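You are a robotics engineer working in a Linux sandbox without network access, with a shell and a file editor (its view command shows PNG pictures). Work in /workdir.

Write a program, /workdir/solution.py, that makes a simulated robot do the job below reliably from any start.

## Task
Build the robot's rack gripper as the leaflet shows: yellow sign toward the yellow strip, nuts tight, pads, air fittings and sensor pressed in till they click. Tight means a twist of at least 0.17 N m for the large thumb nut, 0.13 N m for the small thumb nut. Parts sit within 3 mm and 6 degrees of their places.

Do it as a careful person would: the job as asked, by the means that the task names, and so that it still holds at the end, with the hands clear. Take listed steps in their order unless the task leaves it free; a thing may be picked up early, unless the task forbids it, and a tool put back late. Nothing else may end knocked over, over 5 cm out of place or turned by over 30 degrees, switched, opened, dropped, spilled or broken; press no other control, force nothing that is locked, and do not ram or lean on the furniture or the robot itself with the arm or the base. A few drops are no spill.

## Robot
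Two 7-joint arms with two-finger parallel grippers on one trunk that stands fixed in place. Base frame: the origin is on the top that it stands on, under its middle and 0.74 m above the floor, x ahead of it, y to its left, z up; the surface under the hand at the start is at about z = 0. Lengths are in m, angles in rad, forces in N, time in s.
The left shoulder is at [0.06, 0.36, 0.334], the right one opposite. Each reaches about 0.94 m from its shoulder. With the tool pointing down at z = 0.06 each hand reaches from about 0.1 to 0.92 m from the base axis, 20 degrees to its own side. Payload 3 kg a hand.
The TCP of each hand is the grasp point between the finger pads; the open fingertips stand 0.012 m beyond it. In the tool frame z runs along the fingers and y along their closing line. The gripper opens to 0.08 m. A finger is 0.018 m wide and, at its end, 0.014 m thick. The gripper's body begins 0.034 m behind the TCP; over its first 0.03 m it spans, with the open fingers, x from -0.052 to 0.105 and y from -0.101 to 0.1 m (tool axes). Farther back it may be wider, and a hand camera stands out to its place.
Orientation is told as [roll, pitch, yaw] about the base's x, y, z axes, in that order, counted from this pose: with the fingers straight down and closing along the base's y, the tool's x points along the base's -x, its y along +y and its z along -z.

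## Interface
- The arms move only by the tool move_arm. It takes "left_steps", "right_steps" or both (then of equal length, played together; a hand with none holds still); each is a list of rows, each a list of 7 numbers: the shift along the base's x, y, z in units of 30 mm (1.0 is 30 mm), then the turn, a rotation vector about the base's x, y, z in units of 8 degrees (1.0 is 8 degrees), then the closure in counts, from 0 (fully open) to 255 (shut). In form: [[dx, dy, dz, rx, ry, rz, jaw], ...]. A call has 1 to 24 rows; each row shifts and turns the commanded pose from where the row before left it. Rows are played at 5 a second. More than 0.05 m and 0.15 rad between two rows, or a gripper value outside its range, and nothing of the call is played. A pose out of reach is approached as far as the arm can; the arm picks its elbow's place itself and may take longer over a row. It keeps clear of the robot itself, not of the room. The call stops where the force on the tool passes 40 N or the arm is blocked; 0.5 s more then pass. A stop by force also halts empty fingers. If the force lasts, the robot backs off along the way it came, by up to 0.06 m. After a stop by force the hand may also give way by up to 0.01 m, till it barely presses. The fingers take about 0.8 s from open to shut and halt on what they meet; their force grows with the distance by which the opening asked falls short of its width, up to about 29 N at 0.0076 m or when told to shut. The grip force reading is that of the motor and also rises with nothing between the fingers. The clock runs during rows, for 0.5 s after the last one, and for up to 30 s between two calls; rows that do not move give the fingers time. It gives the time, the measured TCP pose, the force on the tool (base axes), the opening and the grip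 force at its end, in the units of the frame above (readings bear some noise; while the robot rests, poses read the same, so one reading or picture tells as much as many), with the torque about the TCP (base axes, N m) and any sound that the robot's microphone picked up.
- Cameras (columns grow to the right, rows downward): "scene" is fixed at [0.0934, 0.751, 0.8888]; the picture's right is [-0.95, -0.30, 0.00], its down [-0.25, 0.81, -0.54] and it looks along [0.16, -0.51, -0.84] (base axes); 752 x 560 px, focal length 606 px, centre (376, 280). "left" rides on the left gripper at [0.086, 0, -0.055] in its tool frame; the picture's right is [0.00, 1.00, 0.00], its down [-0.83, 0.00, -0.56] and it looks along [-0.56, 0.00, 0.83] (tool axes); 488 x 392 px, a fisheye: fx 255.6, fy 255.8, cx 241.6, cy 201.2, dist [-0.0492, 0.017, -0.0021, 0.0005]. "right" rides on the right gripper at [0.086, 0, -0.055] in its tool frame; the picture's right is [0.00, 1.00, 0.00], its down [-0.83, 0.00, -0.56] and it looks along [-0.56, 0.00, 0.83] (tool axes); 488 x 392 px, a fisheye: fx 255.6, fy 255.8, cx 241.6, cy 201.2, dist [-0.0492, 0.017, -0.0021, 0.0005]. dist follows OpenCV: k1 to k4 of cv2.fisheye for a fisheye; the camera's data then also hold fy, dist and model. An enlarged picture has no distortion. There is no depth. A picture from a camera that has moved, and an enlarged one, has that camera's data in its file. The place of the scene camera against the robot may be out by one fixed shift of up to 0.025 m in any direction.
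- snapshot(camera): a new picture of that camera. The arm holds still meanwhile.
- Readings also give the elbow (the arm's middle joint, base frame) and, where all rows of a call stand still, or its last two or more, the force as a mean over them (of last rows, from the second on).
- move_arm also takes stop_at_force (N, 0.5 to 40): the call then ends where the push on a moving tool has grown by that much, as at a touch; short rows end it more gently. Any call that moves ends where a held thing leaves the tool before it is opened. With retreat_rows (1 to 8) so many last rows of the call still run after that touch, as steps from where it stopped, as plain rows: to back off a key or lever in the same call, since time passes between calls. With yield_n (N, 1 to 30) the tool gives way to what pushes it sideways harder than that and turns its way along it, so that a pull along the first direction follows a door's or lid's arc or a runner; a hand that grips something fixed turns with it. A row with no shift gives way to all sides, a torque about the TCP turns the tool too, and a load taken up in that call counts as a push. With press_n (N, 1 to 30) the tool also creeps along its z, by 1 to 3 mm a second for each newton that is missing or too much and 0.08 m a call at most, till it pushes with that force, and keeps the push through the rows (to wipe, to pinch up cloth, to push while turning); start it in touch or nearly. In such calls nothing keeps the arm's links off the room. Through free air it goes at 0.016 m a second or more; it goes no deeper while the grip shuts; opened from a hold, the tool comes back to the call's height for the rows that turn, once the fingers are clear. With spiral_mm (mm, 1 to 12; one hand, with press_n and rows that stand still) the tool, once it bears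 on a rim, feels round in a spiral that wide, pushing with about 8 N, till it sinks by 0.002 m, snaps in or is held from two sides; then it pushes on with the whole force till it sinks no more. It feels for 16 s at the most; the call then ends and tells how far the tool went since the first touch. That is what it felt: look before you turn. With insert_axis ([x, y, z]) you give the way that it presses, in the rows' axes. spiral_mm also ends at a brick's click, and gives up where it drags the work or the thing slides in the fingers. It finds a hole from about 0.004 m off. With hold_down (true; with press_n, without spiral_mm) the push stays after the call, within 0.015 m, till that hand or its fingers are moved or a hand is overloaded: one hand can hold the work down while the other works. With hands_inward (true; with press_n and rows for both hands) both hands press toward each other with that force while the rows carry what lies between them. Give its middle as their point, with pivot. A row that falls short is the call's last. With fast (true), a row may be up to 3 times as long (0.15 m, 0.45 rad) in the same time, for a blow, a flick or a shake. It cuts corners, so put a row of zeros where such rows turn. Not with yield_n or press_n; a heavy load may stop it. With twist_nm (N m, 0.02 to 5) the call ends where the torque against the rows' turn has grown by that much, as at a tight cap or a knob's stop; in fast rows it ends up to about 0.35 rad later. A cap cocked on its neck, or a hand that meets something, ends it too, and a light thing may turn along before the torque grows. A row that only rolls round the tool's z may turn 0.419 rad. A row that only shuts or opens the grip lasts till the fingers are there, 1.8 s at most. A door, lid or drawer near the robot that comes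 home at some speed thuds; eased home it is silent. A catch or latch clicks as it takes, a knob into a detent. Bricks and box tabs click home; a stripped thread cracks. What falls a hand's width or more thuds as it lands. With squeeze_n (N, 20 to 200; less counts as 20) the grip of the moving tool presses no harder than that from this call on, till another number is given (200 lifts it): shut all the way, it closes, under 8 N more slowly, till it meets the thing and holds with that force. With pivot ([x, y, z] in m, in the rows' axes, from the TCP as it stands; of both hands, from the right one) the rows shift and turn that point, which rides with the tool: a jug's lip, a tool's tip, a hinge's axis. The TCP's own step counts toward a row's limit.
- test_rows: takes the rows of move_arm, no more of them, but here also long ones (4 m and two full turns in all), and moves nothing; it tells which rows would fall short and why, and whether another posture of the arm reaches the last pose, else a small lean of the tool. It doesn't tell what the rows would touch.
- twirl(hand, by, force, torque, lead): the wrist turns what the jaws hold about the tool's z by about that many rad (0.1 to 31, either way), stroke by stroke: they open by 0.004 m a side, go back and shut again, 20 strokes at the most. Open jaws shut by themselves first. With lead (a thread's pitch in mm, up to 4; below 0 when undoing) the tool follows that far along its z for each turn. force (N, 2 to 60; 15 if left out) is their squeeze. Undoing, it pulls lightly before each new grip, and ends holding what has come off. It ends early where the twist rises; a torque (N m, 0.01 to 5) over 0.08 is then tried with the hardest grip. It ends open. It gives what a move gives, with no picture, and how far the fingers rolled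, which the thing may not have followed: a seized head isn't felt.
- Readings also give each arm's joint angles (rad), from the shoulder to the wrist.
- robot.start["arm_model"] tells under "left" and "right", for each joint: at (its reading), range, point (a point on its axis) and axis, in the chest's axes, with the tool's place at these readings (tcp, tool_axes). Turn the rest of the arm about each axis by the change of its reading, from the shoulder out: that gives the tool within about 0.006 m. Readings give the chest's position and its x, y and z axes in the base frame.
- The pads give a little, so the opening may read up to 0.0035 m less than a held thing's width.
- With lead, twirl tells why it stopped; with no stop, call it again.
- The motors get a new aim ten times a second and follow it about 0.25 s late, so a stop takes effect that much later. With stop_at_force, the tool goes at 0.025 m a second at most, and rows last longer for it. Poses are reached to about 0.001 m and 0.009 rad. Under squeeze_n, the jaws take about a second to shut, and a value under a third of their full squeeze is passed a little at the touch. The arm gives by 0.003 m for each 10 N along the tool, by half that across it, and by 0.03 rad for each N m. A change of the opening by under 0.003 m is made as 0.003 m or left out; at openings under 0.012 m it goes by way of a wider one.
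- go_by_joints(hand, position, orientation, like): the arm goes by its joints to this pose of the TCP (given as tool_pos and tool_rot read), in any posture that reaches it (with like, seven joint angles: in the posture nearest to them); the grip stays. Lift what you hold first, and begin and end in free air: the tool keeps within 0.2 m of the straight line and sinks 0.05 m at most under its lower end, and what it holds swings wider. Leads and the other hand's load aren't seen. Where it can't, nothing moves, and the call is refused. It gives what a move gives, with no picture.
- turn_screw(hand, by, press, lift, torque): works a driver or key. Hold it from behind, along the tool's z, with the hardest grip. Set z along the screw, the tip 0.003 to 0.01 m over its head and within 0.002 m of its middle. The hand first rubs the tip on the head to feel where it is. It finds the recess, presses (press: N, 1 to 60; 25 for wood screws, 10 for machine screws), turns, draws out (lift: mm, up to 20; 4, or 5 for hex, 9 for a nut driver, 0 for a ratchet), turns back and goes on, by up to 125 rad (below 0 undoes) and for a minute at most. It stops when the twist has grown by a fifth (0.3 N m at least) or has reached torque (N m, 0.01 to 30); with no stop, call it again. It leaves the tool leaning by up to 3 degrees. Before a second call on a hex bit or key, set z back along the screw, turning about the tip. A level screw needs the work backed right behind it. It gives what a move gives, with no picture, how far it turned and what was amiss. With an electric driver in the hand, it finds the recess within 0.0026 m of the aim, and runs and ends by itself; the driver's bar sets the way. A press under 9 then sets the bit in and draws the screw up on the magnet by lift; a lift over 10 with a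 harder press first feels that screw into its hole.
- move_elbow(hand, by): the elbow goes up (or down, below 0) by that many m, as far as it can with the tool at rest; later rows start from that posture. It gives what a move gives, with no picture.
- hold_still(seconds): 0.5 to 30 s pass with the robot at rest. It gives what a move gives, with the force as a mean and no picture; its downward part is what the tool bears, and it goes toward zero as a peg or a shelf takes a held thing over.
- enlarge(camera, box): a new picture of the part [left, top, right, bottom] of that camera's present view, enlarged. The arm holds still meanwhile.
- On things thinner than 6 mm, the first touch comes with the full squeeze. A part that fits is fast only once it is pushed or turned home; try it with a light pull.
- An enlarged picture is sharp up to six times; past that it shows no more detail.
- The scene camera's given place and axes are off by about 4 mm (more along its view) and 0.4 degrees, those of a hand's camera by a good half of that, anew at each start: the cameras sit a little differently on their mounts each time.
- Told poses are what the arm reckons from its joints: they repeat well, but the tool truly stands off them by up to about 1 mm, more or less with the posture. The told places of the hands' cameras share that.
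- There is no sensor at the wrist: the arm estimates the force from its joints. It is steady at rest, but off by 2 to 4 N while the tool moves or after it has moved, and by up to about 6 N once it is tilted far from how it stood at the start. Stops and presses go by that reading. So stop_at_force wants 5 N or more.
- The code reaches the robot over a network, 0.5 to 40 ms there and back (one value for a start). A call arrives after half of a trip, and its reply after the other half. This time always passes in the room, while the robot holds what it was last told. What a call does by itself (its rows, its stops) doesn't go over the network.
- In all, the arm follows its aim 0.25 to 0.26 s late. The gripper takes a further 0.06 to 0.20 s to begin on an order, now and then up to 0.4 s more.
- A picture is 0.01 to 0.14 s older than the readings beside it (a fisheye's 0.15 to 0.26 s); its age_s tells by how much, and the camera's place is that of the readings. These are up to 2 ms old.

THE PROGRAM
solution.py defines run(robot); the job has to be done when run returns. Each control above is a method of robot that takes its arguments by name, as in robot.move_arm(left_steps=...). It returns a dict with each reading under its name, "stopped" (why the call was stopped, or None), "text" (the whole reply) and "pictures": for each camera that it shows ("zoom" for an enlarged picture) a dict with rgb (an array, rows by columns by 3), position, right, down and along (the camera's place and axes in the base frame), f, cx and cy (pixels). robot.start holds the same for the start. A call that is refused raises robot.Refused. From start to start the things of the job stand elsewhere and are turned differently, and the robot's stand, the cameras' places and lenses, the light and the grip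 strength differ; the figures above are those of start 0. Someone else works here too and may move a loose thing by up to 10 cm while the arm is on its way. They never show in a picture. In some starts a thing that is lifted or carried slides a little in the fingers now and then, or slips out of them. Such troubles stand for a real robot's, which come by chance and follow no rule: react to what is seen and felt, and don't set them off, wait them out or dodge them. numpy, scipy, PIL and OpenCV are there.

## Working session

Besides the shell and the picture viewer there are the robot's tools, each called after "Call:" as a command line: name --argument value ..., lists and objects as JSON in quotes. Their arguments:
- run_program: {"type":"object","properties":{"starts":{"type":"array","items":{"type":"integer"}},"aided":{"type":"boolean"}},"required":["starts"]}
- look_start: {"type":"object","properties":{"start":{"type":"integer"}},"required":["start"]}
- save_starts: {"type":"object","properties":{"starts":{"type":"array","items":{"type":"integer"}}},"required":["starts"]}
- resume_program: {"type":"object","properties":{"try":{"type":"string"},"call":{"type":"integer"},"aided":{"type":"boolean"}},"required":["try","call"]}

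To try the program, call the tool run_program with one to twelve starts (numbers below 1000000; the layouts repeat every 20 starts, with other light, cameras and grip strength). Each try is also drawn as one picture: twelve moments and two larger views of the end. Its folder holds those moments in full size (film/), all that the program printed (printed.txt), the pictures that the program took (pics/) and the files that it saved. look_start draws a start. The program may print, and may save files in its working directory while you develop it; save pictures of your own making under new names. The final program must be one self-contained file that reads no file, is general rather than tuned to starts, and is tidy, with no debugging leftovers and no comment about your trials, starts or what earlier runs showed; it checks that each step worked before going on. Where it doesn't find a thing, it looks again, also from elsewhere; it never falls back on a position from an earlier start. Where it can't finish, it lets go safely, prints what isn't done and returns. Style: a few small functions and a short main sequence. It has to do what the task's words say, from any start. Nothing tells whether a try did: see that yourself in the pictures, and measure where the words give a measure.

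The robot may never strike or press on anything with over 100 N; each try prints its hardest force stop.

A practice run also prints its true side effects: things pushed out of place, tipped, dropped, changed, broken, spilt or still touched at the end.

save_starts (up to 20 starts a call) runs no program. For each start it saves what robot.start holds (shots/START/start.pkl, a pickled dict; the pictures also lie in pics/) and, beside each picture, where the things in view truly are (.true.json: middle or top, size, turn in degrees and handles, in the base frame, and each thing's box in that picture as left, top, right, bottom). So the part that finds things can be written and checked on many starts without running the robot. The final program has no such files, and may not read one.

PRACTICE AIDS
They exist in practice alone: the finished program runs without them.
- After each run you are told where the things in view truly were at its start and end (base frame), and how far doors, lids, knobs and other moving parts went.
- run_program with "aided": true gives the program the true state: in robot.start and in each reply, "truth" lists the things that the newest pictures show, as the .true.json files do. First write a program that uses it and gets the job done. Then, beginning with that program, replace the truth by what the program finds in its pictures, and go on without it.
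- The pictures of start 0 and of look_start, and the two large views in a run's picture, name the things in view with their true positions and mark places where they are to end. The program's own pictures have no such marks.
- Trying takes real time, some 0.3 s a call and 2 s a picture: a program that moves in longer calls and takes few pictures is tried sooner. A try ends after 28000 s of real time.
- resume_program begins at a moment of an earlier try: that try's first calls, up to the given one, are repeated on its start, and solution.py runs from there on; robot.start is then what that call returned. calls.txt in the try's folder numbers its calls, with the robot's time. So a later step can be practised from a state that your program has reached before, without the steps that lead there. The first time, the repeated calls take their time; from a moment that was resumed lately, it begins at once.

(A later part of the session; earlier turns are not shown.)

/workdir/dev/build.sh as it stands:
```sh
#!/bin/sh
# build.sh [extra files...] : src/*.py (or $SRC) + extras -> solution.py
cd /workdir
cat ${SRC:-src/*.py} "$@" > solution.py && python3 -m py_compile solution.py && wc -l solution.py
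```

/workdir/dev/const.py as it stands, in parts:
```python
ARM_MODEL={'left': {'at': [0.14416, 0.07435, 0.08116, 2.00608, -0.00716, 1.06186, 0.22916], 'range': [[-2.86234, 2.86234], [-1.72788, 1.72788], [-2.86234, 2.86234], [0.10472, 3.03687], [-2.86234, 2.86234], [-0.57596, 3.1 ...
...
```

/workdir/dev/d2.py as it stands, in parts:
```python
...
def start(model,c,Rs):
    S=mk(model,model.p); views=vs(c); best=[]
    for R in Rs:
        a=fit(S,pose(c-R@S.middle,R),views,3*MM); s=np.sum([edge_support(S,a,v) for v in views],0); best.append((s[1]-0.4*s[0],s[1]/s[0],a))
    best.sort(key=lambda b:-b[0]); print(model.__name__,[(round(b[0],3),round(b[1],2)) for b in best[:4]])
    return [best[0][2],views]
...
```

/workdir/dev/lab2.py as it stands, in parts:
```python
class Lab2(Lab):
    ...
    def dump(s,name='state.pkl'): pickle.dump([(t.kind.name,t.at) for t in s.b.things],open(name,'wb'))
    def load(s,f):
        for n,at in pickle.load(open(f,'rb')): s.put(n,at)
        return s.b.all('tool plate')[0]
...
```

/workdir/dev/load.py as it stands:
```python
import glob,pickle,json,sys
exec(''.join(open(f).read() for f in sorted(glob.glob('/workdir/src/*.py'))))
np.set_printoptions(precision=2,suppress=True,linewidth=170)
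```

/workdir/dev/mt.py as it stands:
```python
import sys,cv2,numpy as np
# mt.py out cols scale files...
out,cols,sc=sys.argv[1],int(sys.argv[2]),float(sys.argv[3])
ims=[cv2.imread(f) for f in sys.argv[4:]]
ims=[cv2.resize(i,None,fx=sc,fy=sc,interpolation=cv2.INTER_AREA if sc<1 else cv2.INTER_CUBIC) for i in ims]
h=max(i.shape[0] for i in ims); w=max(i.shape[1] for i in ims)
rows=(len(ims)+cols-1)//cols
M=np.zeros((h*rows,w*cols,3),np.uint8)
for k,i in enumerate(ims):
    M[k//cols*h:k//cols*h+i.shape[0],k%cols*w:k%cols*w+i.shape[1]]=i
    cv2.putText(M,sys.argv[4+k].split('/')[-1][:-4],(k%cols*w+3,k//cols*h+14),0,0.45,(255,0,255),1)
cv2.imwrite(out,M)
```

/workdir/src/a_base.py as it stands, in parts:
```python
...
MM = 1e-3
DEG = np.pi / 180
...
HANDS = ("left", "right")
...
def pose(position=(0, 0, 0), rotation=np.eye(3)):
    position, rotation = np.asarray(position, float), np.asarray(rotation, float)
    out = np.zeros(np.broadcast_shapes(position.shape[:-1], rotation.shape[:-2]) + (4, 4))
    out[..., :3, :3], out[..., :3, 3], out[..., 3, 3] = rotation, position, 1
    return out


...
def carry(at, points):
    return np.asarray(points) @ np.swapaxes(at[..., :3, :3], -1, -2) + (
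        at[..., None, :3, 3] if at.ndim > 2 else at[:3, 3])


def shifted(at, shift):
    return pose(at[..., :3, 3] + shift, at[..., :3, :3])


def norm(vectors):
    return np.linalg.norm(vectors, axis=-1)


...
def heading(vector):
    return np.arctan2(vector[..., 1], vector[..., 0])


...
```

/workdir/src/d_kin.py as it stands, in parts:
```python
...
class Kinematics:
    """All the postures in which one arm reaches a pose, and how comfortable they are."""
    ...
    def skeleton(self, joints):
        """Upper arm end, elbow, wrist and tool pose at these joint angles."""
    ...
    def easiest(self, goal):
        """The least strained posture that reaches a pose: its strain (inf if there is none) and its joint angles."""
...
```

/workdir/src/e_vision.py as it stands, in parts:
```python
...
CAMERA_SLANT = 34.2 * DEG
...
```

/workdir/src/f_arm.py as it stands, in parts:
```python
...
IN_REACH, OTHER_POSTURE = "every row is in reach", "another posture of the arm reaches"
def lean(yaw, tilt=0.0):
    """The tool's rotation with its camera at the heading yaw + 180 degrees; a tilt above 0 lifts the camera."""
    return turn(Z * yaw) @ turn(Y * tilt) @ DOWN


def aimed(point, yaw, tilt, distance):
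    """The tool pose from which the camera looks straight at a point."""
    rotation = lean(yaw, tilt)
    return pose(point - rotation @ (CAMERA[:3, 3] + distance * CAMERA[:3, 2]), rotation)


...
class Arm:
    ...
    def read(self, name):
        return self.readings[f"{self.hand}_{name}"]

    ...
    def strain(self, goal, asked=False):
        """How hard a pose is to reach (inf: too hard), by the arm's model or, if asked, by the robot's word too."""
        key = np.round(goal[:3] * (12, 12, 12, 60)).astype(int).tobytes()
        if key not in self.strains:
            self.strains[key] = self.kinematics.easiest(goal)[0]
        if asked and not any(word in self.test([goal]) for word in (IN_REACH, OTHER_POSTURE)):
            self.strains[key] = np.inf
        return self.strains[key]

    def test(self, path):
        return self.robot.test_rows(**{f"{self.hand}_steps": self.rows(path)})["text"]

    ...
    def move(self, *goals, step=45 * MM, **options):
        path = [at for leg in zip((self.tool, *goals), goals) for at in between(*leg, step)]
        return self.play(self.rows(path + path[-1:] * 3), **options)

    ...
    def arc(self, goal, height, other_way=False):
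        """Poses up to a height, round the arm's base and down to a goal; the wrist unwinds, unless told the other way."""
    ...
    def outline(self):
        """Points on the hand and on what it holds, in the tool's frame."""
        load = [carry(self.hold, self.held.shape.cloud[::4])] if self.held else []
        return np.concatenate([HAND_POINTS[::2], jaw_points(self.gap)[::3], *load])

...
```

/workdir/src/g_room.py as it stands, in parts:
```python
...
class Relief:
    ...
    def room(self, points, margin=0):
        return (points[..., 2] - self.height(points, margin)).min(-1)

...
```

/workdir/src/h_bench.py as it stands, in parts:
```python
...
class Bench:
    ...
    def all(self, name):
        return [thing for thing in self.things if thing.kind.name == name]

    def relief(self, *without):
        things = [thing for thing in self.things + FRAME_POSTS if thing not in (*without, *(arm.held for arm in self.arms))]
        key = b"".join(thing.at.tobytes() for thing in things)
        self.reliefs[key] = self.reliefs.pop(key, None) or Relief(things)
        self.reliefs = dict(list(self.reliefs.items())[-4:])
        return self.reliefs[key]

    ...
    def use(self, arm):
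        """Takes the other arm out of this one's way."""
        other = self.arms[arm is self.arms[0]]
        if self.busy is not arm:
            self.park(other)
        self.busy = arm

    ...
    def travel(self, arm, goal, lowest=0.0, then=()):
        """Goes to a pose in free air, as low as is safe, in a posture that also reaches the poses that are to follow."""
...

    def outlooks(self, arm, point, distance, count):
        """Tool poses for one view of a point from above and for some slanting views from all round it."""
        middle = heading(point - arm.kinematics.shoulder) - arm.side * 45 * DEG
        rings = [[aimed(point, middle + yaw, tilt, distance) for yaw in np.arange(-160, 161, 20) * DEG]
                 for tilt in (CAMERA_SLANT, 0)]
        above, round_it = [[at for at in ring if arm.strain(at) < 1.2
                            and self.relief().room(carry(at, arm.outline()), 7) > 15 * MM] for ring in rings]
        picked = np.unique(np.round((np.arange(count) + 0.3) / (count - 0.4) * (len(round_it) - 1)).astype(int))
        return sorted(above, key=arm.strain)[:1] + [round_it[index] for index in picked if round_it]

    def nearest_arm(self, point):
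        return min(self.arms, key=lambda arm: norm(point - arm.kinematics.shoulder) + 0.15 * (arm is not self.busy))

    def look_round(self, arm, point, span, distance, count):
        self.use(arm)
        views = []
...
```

```bash
cd /workdir && python3 - <<'EOF'
s=open('src/h_bench.py').read()
old=s[s.index("    def outlooks("):s.index("    def nearest_arm(")]
new='''    def outlooks(self, arm, point, distance, count):
        """Tool poses for one view of a point from above and for some slanting views from all round it."""
        def usable(at):
            return arm.strain(at) < 1.3 and self.relief().room(carry(at, arm.outline()), 7) > 15 * MM

        yaws = heading(point - arm.kinematics.shoulder) - arm.side * 45 * DEG + np.arange(-160, 161, 20) * DEG
        while True:
            above = sorted(filter(usable, (aimed(point, yaw, CAMERA_SLANT, distance) for yaw in yaws)), key=arm.strain)
            ring = [at for yaw in yaws for at in [*filter(usable, (aimed(point, yaw, tilt, distance) for tilt in (0, 0.2)))][:1]]
            shares = (np.arange(count) + 0.4) / (count - 0.2)
            poses = above[:1] + [ring[index] for index in np.unique((shares * len(ring)).astype(int)) if ring]
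            if all(arm.strain(at, asked=True) < np.inf for at in poses):
                return poses

'''
s=s.replace(old,new); open('src/h_bench.py','w').write(s)
EOF
dev/build.sh dev/trace.py dev/y1.py
```

```text
985 solution.py
```

Call:
run_program --starts '[10]' --aided true

```text
start 10: the program ran to its end; ended at 127 s after 104 calls; force stops 0; side effects: none; picture: runs/017_start10/film.png
truly, at the start (base frame, m): tool plate middle [0.281, 0.195, 0.026], turned 90.0 degrees; adapter plate middle [0.416, 0.44, 0.022], turned -88.0 degrees; gripper body middle [0.283, 0.492, 0.041], turned -18.0 degrees; gripper finger middle [0.355, 0.035, 0.035], turned -90.0 degrees; gripper finger middle [0.355, -0.02, 0.035], turned -90.0 degrees; large thumb nut middle [0.292, 0.066, 0.02], turned -23.0 degrees; small thumb nut middle [0.218, -0.182, 0.009], turned 76.0 degrees; finger pad middle [0.377, -0.132, 0.018], turned -38.0 degrees; large thumb nut middle [0.214, -0.037, 0.009], turned 129.0 degrees; small thumb nut middle [0.316, -0.122, 0.019], turned 38.0 degrees; finger pad middle [0.407, 0.092, 0.01], turned -131.0 degrees; green air fitting middle [0.482, 0.007, 0.007], turned 4.0 degrees; red air fitting middle [0.477, 0.042, 0.011], turned -44.0 degrees; rack sensor middle [0.444, -0.1, 0.043], turned -90.0 degrees; gripper leaflet middle [0.656, 0.261, 0.133], turned -85.0 degrees; finger parts board middle [0.352, -0.04, 0.012], turned -90.0 degrees
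truly, at the end (base frame, m): tool plate middle [0.281, 0.195, 0.026], turned 90.0 degrees; adapter plate middle [0.416, 0.44, 0.022], turned -88.0 degrees; gripper body middle [0.283, 0.492, 0.041], turned -18.0 degrees; gripper finger middle [0.355, 0.035, 0.035], turned -90.0 degrees; gripper finger middle [0.355, -0.02, 0.035], turned -90.0 degrees; large thumb nut middle [0.292, 0.066, 0.02], turned -23.0 degrees; small thumb nut middle [0.218, -0.182, 0.009], turned 76.0 degrees; finger pad middle [0.377, -0.132, 0.018], turned -38.0 degrees; large thumb nut middle [0.214, -0.037, 0.009], turned 129.0 degrees; small thumb nut middle [0.316, -0.122, 0.019], turned 38.0 degrees; finger pad middle [0.407, 0.092, 0.01], turned -131.0 degrees; green air fitting middle [0.482, 0.007, 0.007], turned 4.0 degrees; red air fitting middle [0.477, 0.042, 0.011], turned -44.0 degrees; rack sensor middle [0.444, -0.1, 0.043], turned -90.0 degrees; finger parts board middle [0.352, -0.04, 0.012], turned -90.0 degrees
TROUBLE the right arm finds no way to its goal
19 pictures 127.0
```

```bash
cd /workdir; d=$(ls -d runs/* | tail -1); grep -E "TEST|REFUSED|STOP" $d/trace.txt | cut -c1-330; python3 dev/mt.py dev/a.png 6 0.66 $(ls $d/pics/*zoom.png | tail -n +19)
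```

```text
21 look_round>outlooks>strain TEST 1 [332.1 174.6 177.8] y158 t[0 0] left hand would fall short: row 1 (row 1: the arm would meet the robot's body; short by 0.034 m and 0.279 rad; another posture of the arm reaches the last pose)
22 look_round>outlooks>strain TEST 1 [332.1 174.6 177.8] y158 t[0 0] left hand would fall short: row 1 (row 1: the arm would meet the robot's body; short by 0.034 m and 0.279 rad; another posture of the arm reaches the last pose)
53 look_round>outlooks>strain TEST 1 [332.6 515.8 193.3] y-154 t[0 0] left hand would fall short: row 1 (row 1: joint 2, 7 at its end (1 is at the shoulder); short by 0.001 m and 0.052 rad; another posture of the arm reaches the last pose)
54 look_round>outlooks>strain TEST 1 [332.6 515.8 193.3] y-154 t[0 0] left hand would fall short: row 1 (row 1: joint 2, 7 at its end (1 is at the shoulder); short by 0.001 m and 0.052 rad; another posture of the arm reaches the last pose)
69 look_round>outlooks>strain TEST 1 [265.2 231.8 182.4] y113 t[ 0 34] right hand would fall short: row 1 (row 1: the arm would meet the other arm; short by 0.037 m and 0.105 rad; no clear posture reaches the last pose from here; it does with the tool turned by [0.105, 0.209, -0.105] rad about the base axes)
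70 look_round>outlooks>strain TEST 1 [265.2 231.8 182.4] y113 t[ 0 34] right hand would fall short: row 1 (row 1: the arm would meet the other arm; short by 0.037 m and 0.105 rad; no clear posture reaches the last pose from here; it does with the tool turned by [0.105, 0.209, -0.105] rad about the base axes)
71 look_round>outlooks>strain TEST 1 [269.5 156.6 182.4] y-107 t[ 0 34] right hand would fall short: row 1 (row 1: the arm would meet the robot's body; short by 0.104 m and 0.157 rad; another posture of the arm reaches the last pose)
72 look_round>outlooks>strain TEST 1 [269.5 156.6 182.4] y-107 t[ 0 34] right hand would fall short: row 1 (row 1: the arm would meet the robot's body; short by 0.104 m and 0.157 rad; another posture of the arm reaches the last pose)
75 look_round>outlooks>strain TEST 1 [313.9 239.1 177.8] y-127 t[0 0] right hand would fall short: row 1 (row 1: the arm would meet the robot's body; short by 0.238 m and 0.349 rad; another posture of the arm reaches the last pose)
76 look_round>outlooks>strain TEST 1 [313.9 239.1 177.8] y-127 t[0 0] right hand would fall short: row 1 (row 1: the arm would meet the robot's body; short by 0.238 m and 0.349 rad; another posture of the arm reaches the last pose)
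92 look_round>outlooks>strain TEST 1 [ 231.3 -173.2  156.7] y-147 t[ 0 11] right hand would fall short: row 1 (row 1: joint 4, 7 at its end (1 is at the shoulder); short by 0.048 m and 0.052 rad; another posture of the arm reaches the last pose)
93 look_round>outlooks>strain TEST 1 [ 231.3 -173.2  156.7] y-147 t[ 0 11] right hand would fall short: row 1 (row 1: joint 4, 7 at its end (1 is at the shoulder); short by 0.048 m and 0.052 rad; another posture of the arm reaches the last pose)
94 look_round>outlooks>strain TEST 1 [ 222.6 -166.7  156.7] y-107 t[ 0 11] right hand would fall short: row 1 (row 1: joint 4, 7 at its end (1 is at the shoulder); short by 0.082 m and 0.087 rad; another posture of the arm reaches the last pose)
95 look_round>outlooks>strain TEST 1 [ 222.6 -166.7  156.7] y-107 t[ 0 11] right hand would fall short: row 1 (row 1: joint 4, 7 at its end (1 is at the shoulder); short by 0.082 m and 0.087 rad; another posture of the arm reaches the last pose)
100 look_round>travel TEST 6 [ 231.3 -173.2  156.7] y-147 t[ 0 11] right hand would fall short: row 4, 5, 6 (row 4: joint 2, 4 at its end (1 is at the shoulder); short by 0.003 m and 0.175 rad; another posture of the arm reaches the last pose)
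101 look_round>travel TEST 7 [ 231.3 -173.2  156.7] y-147 t[ 0 11] right hand would fall short: row 4, 5, 6, 7 (row 4: joint 4 at its end (1 is at the shoulder); short by 0.001 m and 0.105 rad; another posture of the arm reaches the last pose)
104 look_round>travel>change_posture TEST 2 [ 231.3 -173.2  156.7] y-147 t[ 0 11] right hand would fall short: row 2 (row 2: joint 2, 4 at its end (1 is at the shoulder); short by 0.109 m and 0.0 rad; another posture of the arm reaches the last pose)
```

View /workdir/dev/a.png

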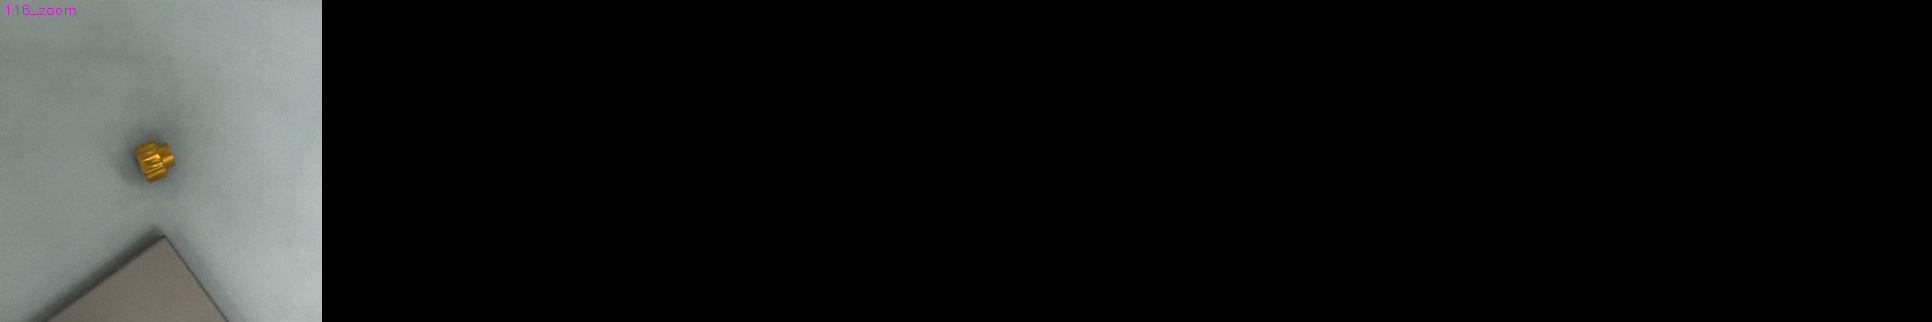

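```bash
cd /workdir && python3 - <<'EOF'
s=open('src/f_arm.py').read()
s=s.replace('''        if asked and not any(word in self.test([goal]) for word in (IN_REACH, OTHER_POSTURE)):
            self.strains[key] = np.inf
''','''        if asked and not any(map(self.test([goal]).count, (IN_REACH, OTHER_POSTURE))):
            self.strains[key] = np.inf
''')
open('src/f_arm.py','w').write(s)
EOF
cat > dev/y2.py <<'EOF'

import pickle
def run(robot):
    b=Bench(robot); L,R=b.arms; out=[]
    for a in b.arms: a.move(shifted(a.tool,Z*0.05))
    a=L if int(robot.start['left_tool_pos'][0]*1e4)%2 else R
    a=L if abs(robot.start['left_tool_pos'][0]-0.6149)<1e-3 else R
    b.use(a); b.travel(a,pose((0.45,0.2*a.side,0.25),lean(0)),0.3)
    g=np.random.default_rng(a.side+5)
    while len(out)<900:
        p=np.array([g.uniform(0.12,0.55),a.side*g.uniform(-0.32,0.56),g.choice([0.02,0.05,0.09,0.16])])
        yaw=g.uniform(-np.pi,np.pi); tilt=g.choice([0,0,30,-30,45,-45,60,-60])*DEG
        G=pose(p,lean(yaw,tilt))
        if a.kinematics.easiest(G)[0]==np.inf: continue
        ts=[]
        for way in (False,True):
            ts.append(a.test(a.arc(G,0.16,way)))
            if IN_REACH in ts[-1]: break
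        out.append((a.hand,G,yaw,tilt,ts))
    pickle.dump(out,open('reach.pkl','wb'))
EOF
dev/build.sh dev/y2.py
```

```text
936 solution.py
```

Call:
run_program --starts '[0,1]' --aided true

```text
start 0: the program ran to its end; ended at 45 s after 1068 calls; force stops 0; side effects: none; picture: runs/018_start0/film.png
truly, at the start (base frame, m): tool plate middle [0.38, 0.195, 0.026], turned -83.0 degrees; adapter plate middle [0.4, 0.431, 0.022], turned -107.0 degrees; gripper body middle [0.299, 0.533, 0.041], turned -117.0 degrees; gripper finger middle [0.386, 0.027, 0.035], turned 116.0 degrees; gripper finger middle [0.406, -0.03, 0.035], turned -159.0 degrees; large thumb nut middle [0.223, -0.042, 0.009], turned 169.0 degrees; small thumb nut middle [0.29, -0.175, 0.008], turned 178.0 degrees; finger pad middle [0.389, -0.106, 0.018], turned -30.0 degrees; large thumb nut middle [0.216, 0.004, 0.009], turned 10.0 degrees; small thumb nut middle [0.22, -0.176, 0.008], turned -134.0 degrees; finger pad middle [0.435, -0.144, 0.018], turned 179.0 degrees; green air fitting middle [0.421, -0.226, 0.007], turned 132.0 degrees; red air fitting middle [0.334, -0.112, 0.018], turned 168.0 degrees; rack sensor middle [0.444, -0.1, 0.043], turned -90.0 degrees; gripper leaflet middle [0.643, 0.116, 0.133], turned -91.0 degrees; finger parts board middle [0.352, -0.04, 0.012], turned -90.0 degrees
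truly, at the end (base frame, m): tool plate middle [0.38, 0.195, 0.026], turned -83.0 degrees; adapter plate middle [0.4, 0.431, 0.022], turned -107.0 degrees; gripper body middle [0.299, 0.533, 0.041], turned -117.0 degrees; gripper finger middle [0.386, 0.027, 0.035], turned 116.0 degrees; gripper finger middle [0.406, -0.03, 0.035], turned -159.0 degrees; large thumb nut middle [0.223, -0.042, 0.009], turned 169.0 degrees; small thumb nut middle [0.29, -0.175, 0.008], turned 178.0 degrees; finger pad middle [0.389, -0.106, 0.018], turned -30.0 degrees; large thumb nut middle [0.216, 0.004, 0.009], turned 10.0 degrees; small thumb nut middle [0.22, -0.176, 0.008], turned -134.0 degrees; finger pad middle [0.435, -0.144, 0.018], turned 179.0 degrees; green air fitting middle [0.421, -0.226, 0.007], turned 132.0 degrees; red air fitting middle [0.334, -0.112, 0.018], turned 168.0 degrees; rack sensor middle [0.444, -0.1, 0.043], turned -90.0 degrees; gripper leaflet middle [0.643, 0.116, 0.133], turned -91.0 degrees; finger parts board middle [0.352, -0.04, 0.012], turned -90.0 degrees

start 1: the program ran to its end; ended at 36 s after 1097 calls; force stops 0; side effects: none; picture: runs/018_start1/film.png
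truly, at the start (base frame, m): tool plate middle [0.367, 0.16, 0.026], turned -86.0 degrees; adapter plate middle [0.412, 0.407, 0.022], turned -88.0 degrees; gripper body middle [0.248, 0.41, 0.041], turned -171.0 degrees; gripper finger middle [0.36, 0.014, 0.035], turned 154.0 degrees; gripper finger middle [0.399, -0.085, 0.035], turned -14.0 degrees; large thumb nut middle [0.189, -0.007, 0.009], turned -84.0 degrees; small thumb nut middle [0.314, -0.131, 0.019], turned -115.0 degrees; finger pad middle [0.398, -0.171, 0.018], turned -146.0 degrees; large thumb nut middle [0.298, 0.034, 0.009], turned 159.0 degrees; small thumb nut middle [0.202, -0.179, 0.008], turned -140.0 degrees; finger pad middle [0.431, 0.017, 0.018], turned 112.0 degrees; green air fitting middle [0.526, -0.186, 0.007], turned -21.0 degrees; red air fitting middle [0.422, -0.216, 0.007], turned -106.0 degrees; rack sensor middle [0.444, -0.15, 0.043], turned -90.0 degrees; gripper leaflet middle [0.652, 0.151, 0.133], turned -89.0 degrees; gripper body board middle [0.342, 0.405, 0.009], turned -88.0 degrees
truly, at the end (base frame, m): tool plate middle [0.367, 0.16, 0.026], turned -86.0 degrees; adapter plate middle [0.412, 0.407, 0.022], turned -88.0 degrees; gripper body middle [0.248, 0.41, 0.041], turned -171.0 degrees; gripper finger middle [0.36, 0.014, 0.035], turned 154.0 degrees; gripper finger middle [0.399, -0.085, 0.035], turned -14.0 degrees; large thumb nut middle [0.189, -0.007, 0.009], turned -84.0 degrees; small thumb nut middle [0.314, -0.131, 0.019], turned -115.0 degrees; finger pad middle [0.398, -0.171, 0.018], turned -146.0 degrees; large thumb nut middle [0.298, 0.034, 0.009], turned 159.0 degrees; small thumb nut middle [0.202, -0.179, 0.008], turned -140.0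 degrees; finger pad middle [0.431, 0.017, 0.018], turned 112.0 degrees; green air fitting middle [0.526, -0.186, 0.007], turned -21.0 degrees; red air fitting middle [0.422, -0.216, 0.007], turned -106.0 degrees; rack sensor middle [0.444, -0.15, 0.043], turned -90.0 degrees; finger parts board middle [0.352, -0.09, 0.012], turned -90.0 degrees; gripper leaflet middle [0.652, 0.151, 0.133], turned -89.0 degrees
```

```bash
cd /workdir; ls runs | tail -2
```

```text
018_start0
018_start1
```

```bash
cd /workdir && export OPENBLAS_NUM_THREADS=1 && cat > dev/r1.py <<'EOF'
exec(open('dev/load.py').read()); exec(open('dev/const.py').read())
import re,collections
K={h:Kinematics(ARM_MODEL[h],np.array([0,0,0.334])) for h in HANDS}
D=pickle.load(open('runs/018_start0/reach.pkl','rb'))+pickle.load(open('runs/018_start1/reach.pkl','rb'))
rows=[]
for h,G,yaw,tilt,ts in D:
    s,q=K[h].easiest(G); ok=IN_REACH in ts[-1]
    why=re.findall(r'row \d+: ([^;]*);',ts[0]); 
    sk=K[h].skeleton(q)
    rows.append(dict(h=h,G=G,yaw=yaw,tilt=tilt,s=s,q=q,ok=ok,n=len(ts),why=why[0] if why else '',other=OTHER_POSTURE in ts[0],r=norm((G[:3,3]-K[h].shoulder)[:2]),wrist=sk[2],elbow=sk[1],ts=ts))
print(collections.Counter(r['h'] for r in rows),np.mean([r['ok'] for r in rows]),np.mean([r['n']==2 and r['ok'] for r in rows]))
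for lo,hi in ((0,.1),(.1,.2),(.2,.3),(.3,.5),(.5,.8),(.8,1.3),(1.3,2),(2,99)):
    R=[r for r in rows if lo<=r['s']<hi]; print(lo,hi,len(R),round(np.mean([r['ok'] for r in R]),2),collections.Counter(r['why'][:34] for r in R if not r['ok']).most_common(5))
for r in [r for r in rows if r['s']<0.8 and not r['ok']][:70]:
    print(r['h'][0],(r['G'][:3,3]*1000).round(),'y%.0f t%.0f r%.2f s%.2f'%(r['yaw']/DEG,r['tilt']/DEG,r['r'],r['s']),r['q'].round(1),'w',r['wrist'].round(2),r['why'][:30],r['other'])
EOF
python3 dev/r1.py
```

```text
Counter({'left': 900, 'right': 900}) 0.8183333333333334 0.014444444444444444
0 0.1 717 0.96 [('the arm would meet the other arm', 26), ("the arm would meet the robot's bod", 5)]
0.1 0.2 203 0.93 [('the arm would meet the other arm', 10), ("the arm would meet the robot's bod", 3), ('joint 1, 7 at its end (1 is at the', 1)]
0.2 0.3 138 0.89 [('the arm would meet the other arm', 10), ("the arm would meet the robot's bod", 5)]
0.3 0.5 208 0.88 [('the arm would meet the other arm', 10), ("the arm would meet the robot's bod", 9), ('joint 4 at its end (1 is at the sh', 3), ('joint 4, 7 at its end (1 is at the', 2)]
0.5 0.8 214 0.77 [("the arm would meet the robot's bod", 16), ('the arm would meet the other arm', 15), ('joint 2, 4 at its end (1 is at the', 11), ('joint 4 at its end (1 is at the sh', 5), ('joint 4, 6 at its end (1 is at the', 1)]
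0.8 1.3 196 0.52 [("the arm would meet the robot's bod", 39), ('joint 2, 4 at its end (1 is at the', 24), ('joint 4 at its end (1 is at the sh', 24), ('the arm would meet the other arm', 3), ('joint 4, 7 at its end (1 is at the', 2)]
1.3 2 108 0.2 [("the arm would meet the robot's bod", 40), ('joint 4 at its end (1 is at the sh', 33), ('joint 2, 4 at its end (1 is at the', 12), ('joint 4, 7 at its end (1 is at the', 1)]
2 99 16 0.12 [('joint 4 at its end (1 is at the sh', 9), ("the arm would meet the robot's bod", 5)]
l [214. 168.  50.] y32 t0 r0.25 s0.69 [ 1.4  0.3 -0.8  2.8 -2.2 -0.3 -2.9] w [0.3  0.19 0.26] joint 2, 4 at its end (1 is at True
l [ 222. -284.   50.] y151 t30 r0.66 s0.10 [ 1.7  0.8 -0.4  1.9 -0.6  0.2 -1.6] w [ 0.17 -0.16  0.23] the arm would meet the other a False
l [ 250. -218.   20.] y98 t-45 r0.61 s0.59 [ 1.3  1.2 -0.1  1.  -0.   1.8 -3.3] w [ 0.25 -0.3   0.23] the arm would meet the other a True
l [287. 278.  50.] y-141 t0 r0.24 s0.72 [ 0.8  0.3 -0.7  2.8 -2.2 -0.2 -0.1] w [0.35 0.34 0.26] the arm would meet the robot's True
l [ 157. -225.   20.] y-30 t45 r0.59 s0.31 [1.1 1.  0.2 1.5 0.4 1.4 0.6] w [ 0.26 -0.23  0.22] the arm would meet the robot's False
l [ 135. -243.   50.] y127 t-45 r0.61 s0.41 [ 1.3  1.1  0.1  1.2  0.2  1.7 -2.8] w [ 0.21 -0.29  0.25] the arm would meet the other a False
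l [146.  16.  20.] y1 t-45 r0.35 s0.27 [ 1.9  0.4 -0.3  2.6 -1.3  0.7 -3.4] w [0.06 0.03 0.23] the arm would meet the robot's False
l [ 363. -181.  160.] y33 t-60 r0.62 s0.61 [ 2.2  1.2 -1.2  1.8  0.1  1.1  1.8] w [ 0.17 -0.2   0.28] the arm would meet the other a False
l [ 197. -291.   50.] y-169 t0 r0.66 s0.04 [ 1.3  0.8  0.   1.7 -0.1  0.7 -1.5] w [ 0.18 -0.2   0.26] the arm would meet the other a False
l [ 223. -319.   20.] y-72 t-30 r0.70 s0.17 [ 1.4  0.9 -0.1  1.9  0.  -0.1  0.1] w [ 0.18 -0.15  0.16] the arm would meet the other a False
l [ 362. -311.   50.] y28 t-30 r0.74 s0.55 [ 1.7  1.1 -0.6  1.2  0.1  1.   1.8] w [ 0.24 -0.28  0.24] the arm would meet the other a True
l [ 267. -242.   20.] y13 t-30 r0.64 s0.26 [ 2.   0.9 -0.7  1.8  0.   0.6  1.7] w [ 0.16 -0.18  0.21] the arm would meet the other a True
l [307. 388.  20.] y-106 t60 r0.25 s0.52 [ 0.6  0.4 -0.1  2.8 -1.4  1.   0.1] w [0.28 0.25 0.2 ] joint 4 at its end (1 is at th True
l [ 178. -282.   90.] y-15 t-45 r0.65 s0.25 [ 2.3  0.9 -0.9  2.  -0.3  0.4  1.7] w [ 0.07 -0.16  0.25] the arm would meet the other a False
l [ 346. -242.  160.] y-180 t45 r0.67 s0.10 [ 2.   0.7 -0.9  1.9 -0.5  0.5 -1.4] w [ 0.21 -0.16  0.32] the arm would meet the other a False
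l [ 230. -259.   50.] y-19 t-60 r0.64 s0.74 [ 2.5  1.4 -1.1  2.  -0.   0.2  1.7] w [ 0.09 -0.12  0.16] the arm would meet the robot's False
l [485. -11.  90.] y42 t-60 r0.56 s0.67 [ 2.1  1.3 -1.1  2.1  0.1  0.7  1.8] w [ 0.3  -0.06  0.21] the arm would meet the robot's True
l [ 189. -156.  160.] y-151 t30 r0.53 s0.04 [ 1.6  0.3 -0.2  2.1 -0.5  1.  -0.8] w [ 0.11 -0.13  0.37] the arm would meet the other a False
l [126. 489.  50.] y178 t-60 r0.14 s0.46 [-1.9  0.8  1.1  2.8 -1.1  1.6 -2.7] w [0.27 0.52 0.22] joint 4, 7 at its end (1 is at False
l [219. 238.  20.] y-113 t-30 r0.20 s0.80 [-0.8  0.7  0.4  2.8 -2.3 -0.1 -0. ] w [0.29 0.4  0.16] joint 4 at its end (1 is at th False
l [ 327. -228.   50.] y-134 t60 r0.65 s0.54 [ 1.5  1.1 -0.2  1.2 -0.6  1.5 -0.7] w [ 0.18 -0.29  0.21] the arm would meet the other a False
l [ 204. -281.   90.] y-147 t45 r0.66 s0.26 [ 1.7  0.9 -0.2  1.4 -0.5  1.3 -0.8] w [ 0.08 -0.28  0.28] the arm would meet the other a False
l [ 303. -275.   50.] y-17 t-60 r0.68 s0.76 [ 2.3  1.4 -1.1  1.9 -0.1  0.1  1.7] w [ 0.16 -0.14  0.16] the arm would meet the other a False
l [ 148. -276.  160.] y117 t-45 r0.64 s0.64 [ 1.3  1.2  0.3  0.6 -0.   2.1 -2.8] w [ 0.22 -0.34  0.36] the arm would meet the other a False
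l [196. 286.  20.] y85 t-60 r0.16 s0.26 [ 0.5  0.5  0.4  2.8 -0.9  1.1 -2.9] w [0.2  0.15 0.2 ] the arm would meet the robot's False
l [ 317. -226.   20.] y-173 t45 r0.64 s0.25 [ 1.5  0.8 -0.2  1.8 -1.   0.8 -0.8] w [ 0.21 -0.18  0.21] the arm would meet the other a True
l [ 248. -116.   90.] y-103 t60 r0.51 s0.16 [ 1.4  0.8 -0.   1.5 -0.4  1.8 -0.3] w [ 0.19 -0.24  0.27] the arm would meet the other a False
l [ 134. -226.   20.] y7 t0 r0.59 s0.00 [ 1.4  0.7  0.   2.  -0.   0.5  1.6] w [ 0.12 -0.14  0.23] the arm would meet the other a False
l [209. -88. 160.] y159 t60 r0.47 s0.40 [ 0.9  0.1  0.6  2.6 -1.7  1.  -0.5] w [0.09 0.   0.33] the arm would meet the robot's False
l [ 167. -245.   50.] y133 t0 r0.61 s0.00 [ 1.4  0.6  0.   2.  -0.   0.6 -2.6] w [ 0.15 -0.16  0.26] the arm would meet the other a False
l [ 130. -244.   90.] y150 t30 r0.61 s0.06 [ 2.3  0.7 -0.8  2.2 -0.1  0.2 -1.8] w [ 0.06 -0.11  0.26] the arm would meet the other a False
l [ 141. -203.   50.] y-29 t30 r0.57 s0.01 [1.1 0.7 0.2 1.8 0.3 1.  0.6] w [ 0.2  -0.18  0.26] the arm would meet the robot's False
l [ 189. -158.   20.] y-95 t60 r0.53 s0.50 [ 1.5  1.1 -0.1  1.2 -0.1  1.8 -0.2] w [ 0.16 -0.29  0.2 ] the arm would meet the other a False
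l [165.  90.  50.] y-127 t-30 r0.29 s0.65 [-0.4  0.7  0.8  2.8 -2.1 -0.   0.2] w [0.28 0.22 0.19] joint 4 at its end (1 is at th True
l [321. 343.  20.] y-79 t-60 r0.26 s0.31 [-0.4  0.4 -0.1  2.8  1.4  1.1 -3.2] w [0.3  0.48 0.2 ] joint 4 at its end (1 is at th True
l [205.  52. 160.] y-172 t60 r0.34 s0.40 [ 0.7 -0.1  0.9  2.8 -1.2  1.1 -0.5] w [0.06 0.07 0.33] the arm would meet the robot's False
l [ 125. -215.   90.] y130 t0 r0.58 s0.00 [ 1.5  0.5 -0.   2.1  0.   0.6 -2.6] w [ 0.11 -0.13  0.3 ] the arm would meet the other a False
l [345. 429.  20.] y-113 t0 r0.29 s0.45 [ 0.3  0.3 -0.2  2.8  1.4  0.1 -3.3] w [0.32 0.34 0.23] joint 4 at its end (1 is at th True
l [121.   2.  20.] y-16 t0 r0.36 s0.09 [ 1.1  0.3  0.1  2.7 -0.6  0.1  1.6] w [0.15 0.09 0.23] the arm would meet the robot's False
l [ 120. -315.  160.] y35 t45 r0.68 s0.10 [0.6 0.8 0.9 1.9 0.4 0.4 1.5] w [ 0.19 -0.16  0.31] the arm would meet the other a False
l [ 325. -106.  160.] y-139 t60 r0.54 s0.08 [ 1.6  0.5 -0.3  2.  -0.8  1.3 -0.7] w [ 0.18 -0.16  0.32] the arm would meet the other a False
l [220. 126.  50.] y-115 t-30 r0.28 s0.65 [-0.6  0.7  0.7  2.8 -2.1 -0.1  0.2] w [0.31 0.28 0.19] joint 4 at its end (1 is at th True
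l [ 176. -224.   50.] y50 t0 r0.60 s0.15 [ 2.   0.7 -0.6  2.   0.7  0.7  1.8] w [ 0.12 -0.15  0.26] the arm would meet the other a False
l [ 163. -214.  160.] y33 t0 r0.58 s0.06 [ 2.   0.4 -0.6  2.1  0.4  0.7  1.7] w [ 0.13 -0.13  0.37] the arm would meet the other a False
l [222. 360.  20.] y99 t-60 r0.16 s0.42 [-0.2  0.5  0.6  2.8 -1.1  1.3 -2.9] w [0.27 0.23 0.2 ] joint 4, 7 at its end (1 is at False
l [177.  63.  20.] y-158 t45 r0.32 s0.14 [ 2.4  0.6 -0.8  2.7 -0.7  0.5 -0.5] w [0.08 0.07 0.22] the arm would meet the robot's False
l [ 318. -206.  160.] y52 t-45 r0.62 s0.80 [ 2.2  1.3 -1.3  1.5  0.5  1.5  1.8] w [ 0.17 -0.26  0.32] the arm would meet the other a False
l [288. 406.  50.] y75 t-45 r0.23 s0.73 [ 1.3  0.8 -0.4  2.8  2.  -0.4  0.3] w [0.21 0.22 0.14] the arm would meet the robot's True
l [ 140. -197.   50.] y-26 t30 r0.56 s0.02 [1.1 0.7 0.2 1.9 0.3 1.  0.6] w [ 0.2  -0.17  0.26] the arm would meet the robot's False
l [ 187. -266.   90.] y2 t0 r0.64 s0.00 [ 1.3  0.6  0.   1.9 -0.   0.7  1.4] w [ 0.17 -0.18  0.3 ] the arm would meet the other a False
l [ 257. -169.   20.] y-152 t60 r0.56 s0.27 [ 1.7  0.9 -0.3  1.8 -0.8  1.2 -0.6] w [ 0.11 -0.19  0.19] the arm would meet the other a False
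l [ 210. -207.   20.] y28 t-45 r0.59 s0.78 [ 2.4  1.3 -1.   1.8  0.5  1.   1.8] w [ 0.05 -0.19  0.18] the arm would meet the other a False
l [165. -89.  50.] y166 t60 r0.46 s0.28 [ 2.3  0.6 -0.7  2.4 -1.4  0.7 -0.3] w [ 0.04 -0.03  0.23] the arm would meet the robot's False
l [ 156. -175.   90.] y-78 t60 r0.54 s0.41 [ 1.3  1.1  0.1  1.1 -0.   2.   0. ] w [ 0.19 -0.31  0.27] the arm would meet the other a False
l [ 299. -287.   90.] y165 t45 r0.69 s0.17 [ 1.7  0.8 -0.5  1.8 -1.   0.5 -1.1] w [ 0.2  -0.18  0.26] the arm would meet the other a False
l [ 262. -235.   90.] y-148 t60 r0.63 s0.29 [ 1.7  0.9 -0.2  1.5 -0.7  1.4 -0.7] w [ 0.11 -0.26  0.25] the arm would meet the other a False
l [ 158. -172.   50.] y60 t-60 r0.54 s0.48 [ 1.3  1.   0.4  1.4 -0.7  1.9 -3.4] w [ 0.07 -0.28  0.23] the arm would meet the other a False
l [ 180. -287.   50.] y114 t0 r0.66 s0.03 [ 1.4  0.7 -0.   1.8  0.   0.6 -2.9] w [ 0.16 -0.2   0.26] the arm would meet the other a False
l [ 225. -198.   50.] y75 t-30 r0.58 s0.16 [ 1.1  0.8  0.3  1.6 -0.4  1.3 -3.4] w [ 0.2  -0.22  0.27] the arm would meet the other a False
l [ 216. -310.  160.] y-139 t45 r0.69 s0.36 [ 1.6  1.  -0.1  1.  -0.5  1.6 -0.8] w [ 0.1  -0.33  0.35] the arm would meet the other a False
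l [ 168. -251.   90.] y111 t45 r0.62 s0.72 [ 0.8  0.6  0.5  2.  -2.4  0.4 -0.9] w [ 0.19 -0.13  0.28] the arm would meet the robot's False
r [327. 221. 160.] y-5 t-45 r0.64 s0.11 [ 2.2  0.8 -1.   2.  -0.3  0.6  1.7] w [0.18 0.15 0.32] the arm would meet the other a False
r [160. 191.  90.] y-64 t-45 r0.56 s0.22 [ 1.2  0.8  0.4  1.5 -0.6  1.6 -3.4] w [0.11 0.26 0.3 ] the arm would meet the other a False
r [124.  68.  90.] y143 t45 r0.43 s0.04 [ 1.8  0.4 -0.2  2.3 -0.6  1.1 -0.5] w [0.03 0.09 0.29] the arm would meet the other a True
r [162. 110.  20.] y96 t30 r0.48 s0.00 [ 1.4  0.6 -0.   2.  -0.1  1.  -0.2] w [0.14 0.14 0.24] the arm would meet the other a True
r [260. 148.  90.] y12 t-60 r0.55 s0.76 [ 2.6  1.2 -1.2  2.4 -0.2  0.1  1.9] w [0.11 0.03 0.22] the arm would meet the robot's True
r [ 290. -385.   20.] y-86 t0 r0.23 s0.70 [-0.2  0.3 -0.2  2.8 -2.2 -0.1 -2.9] w [ 0.31 -0.47  0.23] the arm would meet the robot's True
r [199.  -0.  20.] y36 t-60 r0.39 s0.63 [ 1.9  0.5 -0.4  2.7 -2.3  0.9 -3. ] w [ 0.08 -0.07  0.2 ] joint 4, 6 at its end (1 is at True
r [ 136. -329.   20.] y38 t60 r0.08 s0.44 [-0.7  0.8  0.8  2.8 -0.9  1.3  0.6] w [ 0.28 -0.28  0.19] the arm would meet the robot's False
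r [190. 200.  20.] y37 t0 r0.57 s0.00 [ 1.3  0.6  0.   2.1 -0.   0.4  0.7] w [0.17 0.11 0.23] the arm would meet the robot's False
```

```bash
cd /workdir && export OPENBLAS_NUM_THREADS=1 && cat > dev/r2.py <<'EOF'
src=open('dev/r1.py').read(); exec(src[:src.index("print(collections.Counter(r['h']")])
for r in rows:
    k=K[r['h']]; fl=carry(r['G'],(0,0,-0.2)); palm=carry(r['G'],[(0,0.1,-0.1),(0,-0.1,-0.1),(0.1,0,-0.07)])
    pts=np.vstack([np.linspace(r['elbow'],r['wrist'],6),fl]); o=k.shoulder*(1,-1,1)
    r['do']=norm((pts-o)[:,:2]).min(); r['dp']=norm(pts[:,:2]).min(); r['dpp']=norm(palm[:,:2]).min(); r['dop']=norm((palm-o)[:,:2]).min(); r['ds']=norm((np.vstack([palm,fl])-k.shoulder)[:,:2]).min()
def table(name,edges,R):
    print(name,[(e,len(S),round(float(np.mean([r['ok'] for r in S])),2)) for e,f in zip(edges,edges[1:]) for S in [[r for r in R if e<=(r[name] if name in r else abs(r['q'][int(name)]))<f]] if S])
R=[r for r in rows if r['s']<1.3]
table('do',[0,.15,.18,.2,.22,.24,.26,.28,.3,.33,2],R); R=[r for r in R if r['do']>.26]
table('dp',[0,.08,.1,.12,.13,.14,.15,.16,.18,.2,.22,2],R); R=[r for r in R if r['dp']>.15]
table('dpp',[0,.04,.06,.08,.1,.12,.14,2],R); table('dop',[0,.1,.14,.18,.2,.22,2],R); table('ds',[0,.08,.1,.12,.14,.16,.18,.2,2],R)
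table('4',[0,.5,.8,1,1.2,1.4,1.6,2,4],R); table('4',[0,.5,.8,1,1.2,1.4,1.6,2,4],[r for r in R if r['q'][3]>2.7]); table('5',[0,.2,.4,.6,4],R)
R=[r for r in R if not (r['q'][3]>2.7 and abs(r['q'][4])>1.2)]; table('s',[0,.1,.3,.5,.8,1.3],R)
for r in [r for r in R if not r['ok']][:40]:
    print(r['h'][0],(r['G'][:3,3]*1000).round(),'y%.0f t%.0f r%.2f s%.2f'%(r['yaw']/DEG,r['tilt']/DEG,r['r'],r['s']),r['q'].round(1),'do %.2f dp %.2f %.2f ds %.2f'%(r['do'],r['dp'],r['dpp'],r['ds']),r['why'][:30],r['other'])
EOF
python3 dev/r2.py
```

```text
do [(0, 26, 0.0), (0.15, 31, 0.0), (0.18, 20, 0.25), (0.2, 25, 0.6), (0.22, 22, 0.82), (0.24, 26, 0.92), (0.26, 31, 0.9), (0.28, 40, 1.0), (0.3, 61, 0.95), (0.33, 1394, 0.9)]
dp [(0, 37, 0.59), (0.08, 25, 0.88), (0.1, 31, 0.74), (0.12, 21, 0.76), (0.13, 20, 0.85), (0.14, 19, 0.95), (0.15, 22, 0.95), (0.16, 38, 0.95), (0.18, 58, 0.95), (0.2, 84, 0.95), (0.22, 1171, 0.92)]
dpp [(0.06, 2, 1.0), (0.08, 4, 0.75), (0.1, 9, 0.89), (0.12, 11, 0.82), (0.14, 1347, 0.93)]
dop [(0.14, 11, 1.0), (0.18, 11, 1.0), (0.2, 20, 1.0), (0.22, 1331, 0.92)]
ds [(0, 8, 0.0), (0.08, 15, 0.0), (0.1, 23, 0.09), (0.12, 21, 0.14), (0.14, 24, 0.33), (0.16, 27, 0.56), (0.18, 41, 0.83), (0.2, 1214, 0.99)]
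4 [(0, 716, 1.0), (0.5, 189, 1.0), (0.8, 82, 0.95), (1, 84, 0.93), (1.2, 78, 0.85), (1.4, 17, 0.82), (1.6, 31, 0.87), (2, 176, 0.57)]
4 [(0, 74, 1.0), (0.5, 38, 1.0), (0.8, 35, 0.89), (1, 54, 0.89), (1.2, 54, 0.78), (1.4, 12, 0.75), (1.6, 13, 0.69), (2, 103, 0.32)]
5 [(0, 154, 0.75), (0.2, 218, 0.84), (0.4, 194, 0.97), (0.6, 807, 0.97)]
s [(0, 635, 1.0), (0.1, 267, 1.0), (0.3, 130, 0.98), (0.5, 104, 0.99), (0.8, 55, 0.82)]
l [190. 396.  50.] y-21 t45 r0.14 s0.94 [-1.7  0.9  1.3  2.9 -1.2  1.5  0.6] do 0.75 dp 0.47 0.35 ds 0.12 joint 4 at its end (1 is at th False
l [313. 487.  50.] y-145 t0 r0.28 s0.81 [-1.   0.4  0.7  2.6  2.3 -0.3  1.1] do 0.85 dp 0.52 0.55 ds 0.28 the arm would meet the robot's True
l [126. 489.  50.] y178 t-60 r0.14 s0.46 [-1.9  0.8  1.1  2.8 -1.1  1.6 -2.7] do 0.88 dp 0.57 0.44 ds 0.15 joint 4, 7 at its end (1 is at False
l [196. 286.  20.] y85 t-60 r0.16 s0.26 [ 0.5  0.5  0.4  2.8 -0.9  1.1 -2.9] do 0.49 dp 0.21 0.23 ds 0.15 the arm would meet the robot's False
l [133. 425.  50.] y-69 t-60 r0.10 s1.07 [-0.3  0.5 -0.9  3.   0.9  1.2 -3.5] do 0.85 dp 0.53 0.47 ds 0.12 joint 4 at its end (1 is at th False
l [275. 493.  90.] y-56 t0 r0.25 s1.15 [ 0.2  0.2 -0.9  2.7 -2.6 -0.4  1. ] do 0.77 dp 0.44 0.48 ds 0.15 joint 2, 4 at its end (1 is at True
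l [222. 360.  20.] y99 t-60 r0.16 s0.42 [-0.2  0.5  0.6  2.8 -1.1  1.3 -2.9] do 0.58 dp 0.31 0.29 ds 0.13 joint 4, 7 at its end (1 is at False
r [ 136. -329.   20.] y38 t60 r0.08 s0.44 [-0.7  0.8  0.8  2.8 -0.9  1.3  0.6] do 0.62 dp 0.35 0.24 ds 0.09 the arm would meet the robot's False
r [ 317. -311.   90.] y122 t0 r0.26 s1.18 [-0.5  0.2  0.8  2.6  2.7 -0.4  1.8] do 0.69 dp 0.42 0.43 ds 0.17 the arm would meet the robot's True
r [ 268. -214.   90.] y-57 t0 r0.25 s1.15 [-0.1  0.2  0.9  2.7  2.6 -0.4 -0.9] do 0.54 dp 0.32 0.25 ds 0.15 joint 4 at its end (1 is at th True
r [ 180. -306.  160.] y146 t-60 r0.13 s0.92 [-1.3 -0.8  1.4  2.9  0.8  1.9 -3.5] do 0.49 dp 0.15 0.41 ds 0.16 joint 4 at its end (1 is at th False
r [ 155. -301.   20.] y130 t-60 r0.11 s0.81 [ 0.5  0.5 -0.5  2.9  1.1  1.1 -3.5] do 0.69 dp 0.40 0.42 ds 0.10 joint 4 at its end (1 is at th False
r [ 180. -368.   20.] y-109 t-60 r0.12 s0.58 [-0.5  0.7  0.8  2.9 -1.1  1.3 -2.7] do 0.59 dp 0.31 0.28 ds 0.12 joint 4, 7 at its end (1 is at False
r [ 255. -513.   90.] y97 t0 r0.25 s1.12 [-1.4  0.2  0.9  2.7  2.6 -0.4  1.4] do 0.83 dp 0.49 0.55 ds 0.19 joint 2, 4 at its end (1 is at True
r [ 180. -362.   20.] y156 t-45 r0.12 s0.89 [-1.8  0.9  1.   2.9 -1.   1.1 -2.3] do 0.82 dp 0.52 0.41 ds 0.19 the arm would meet the robot's True
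```

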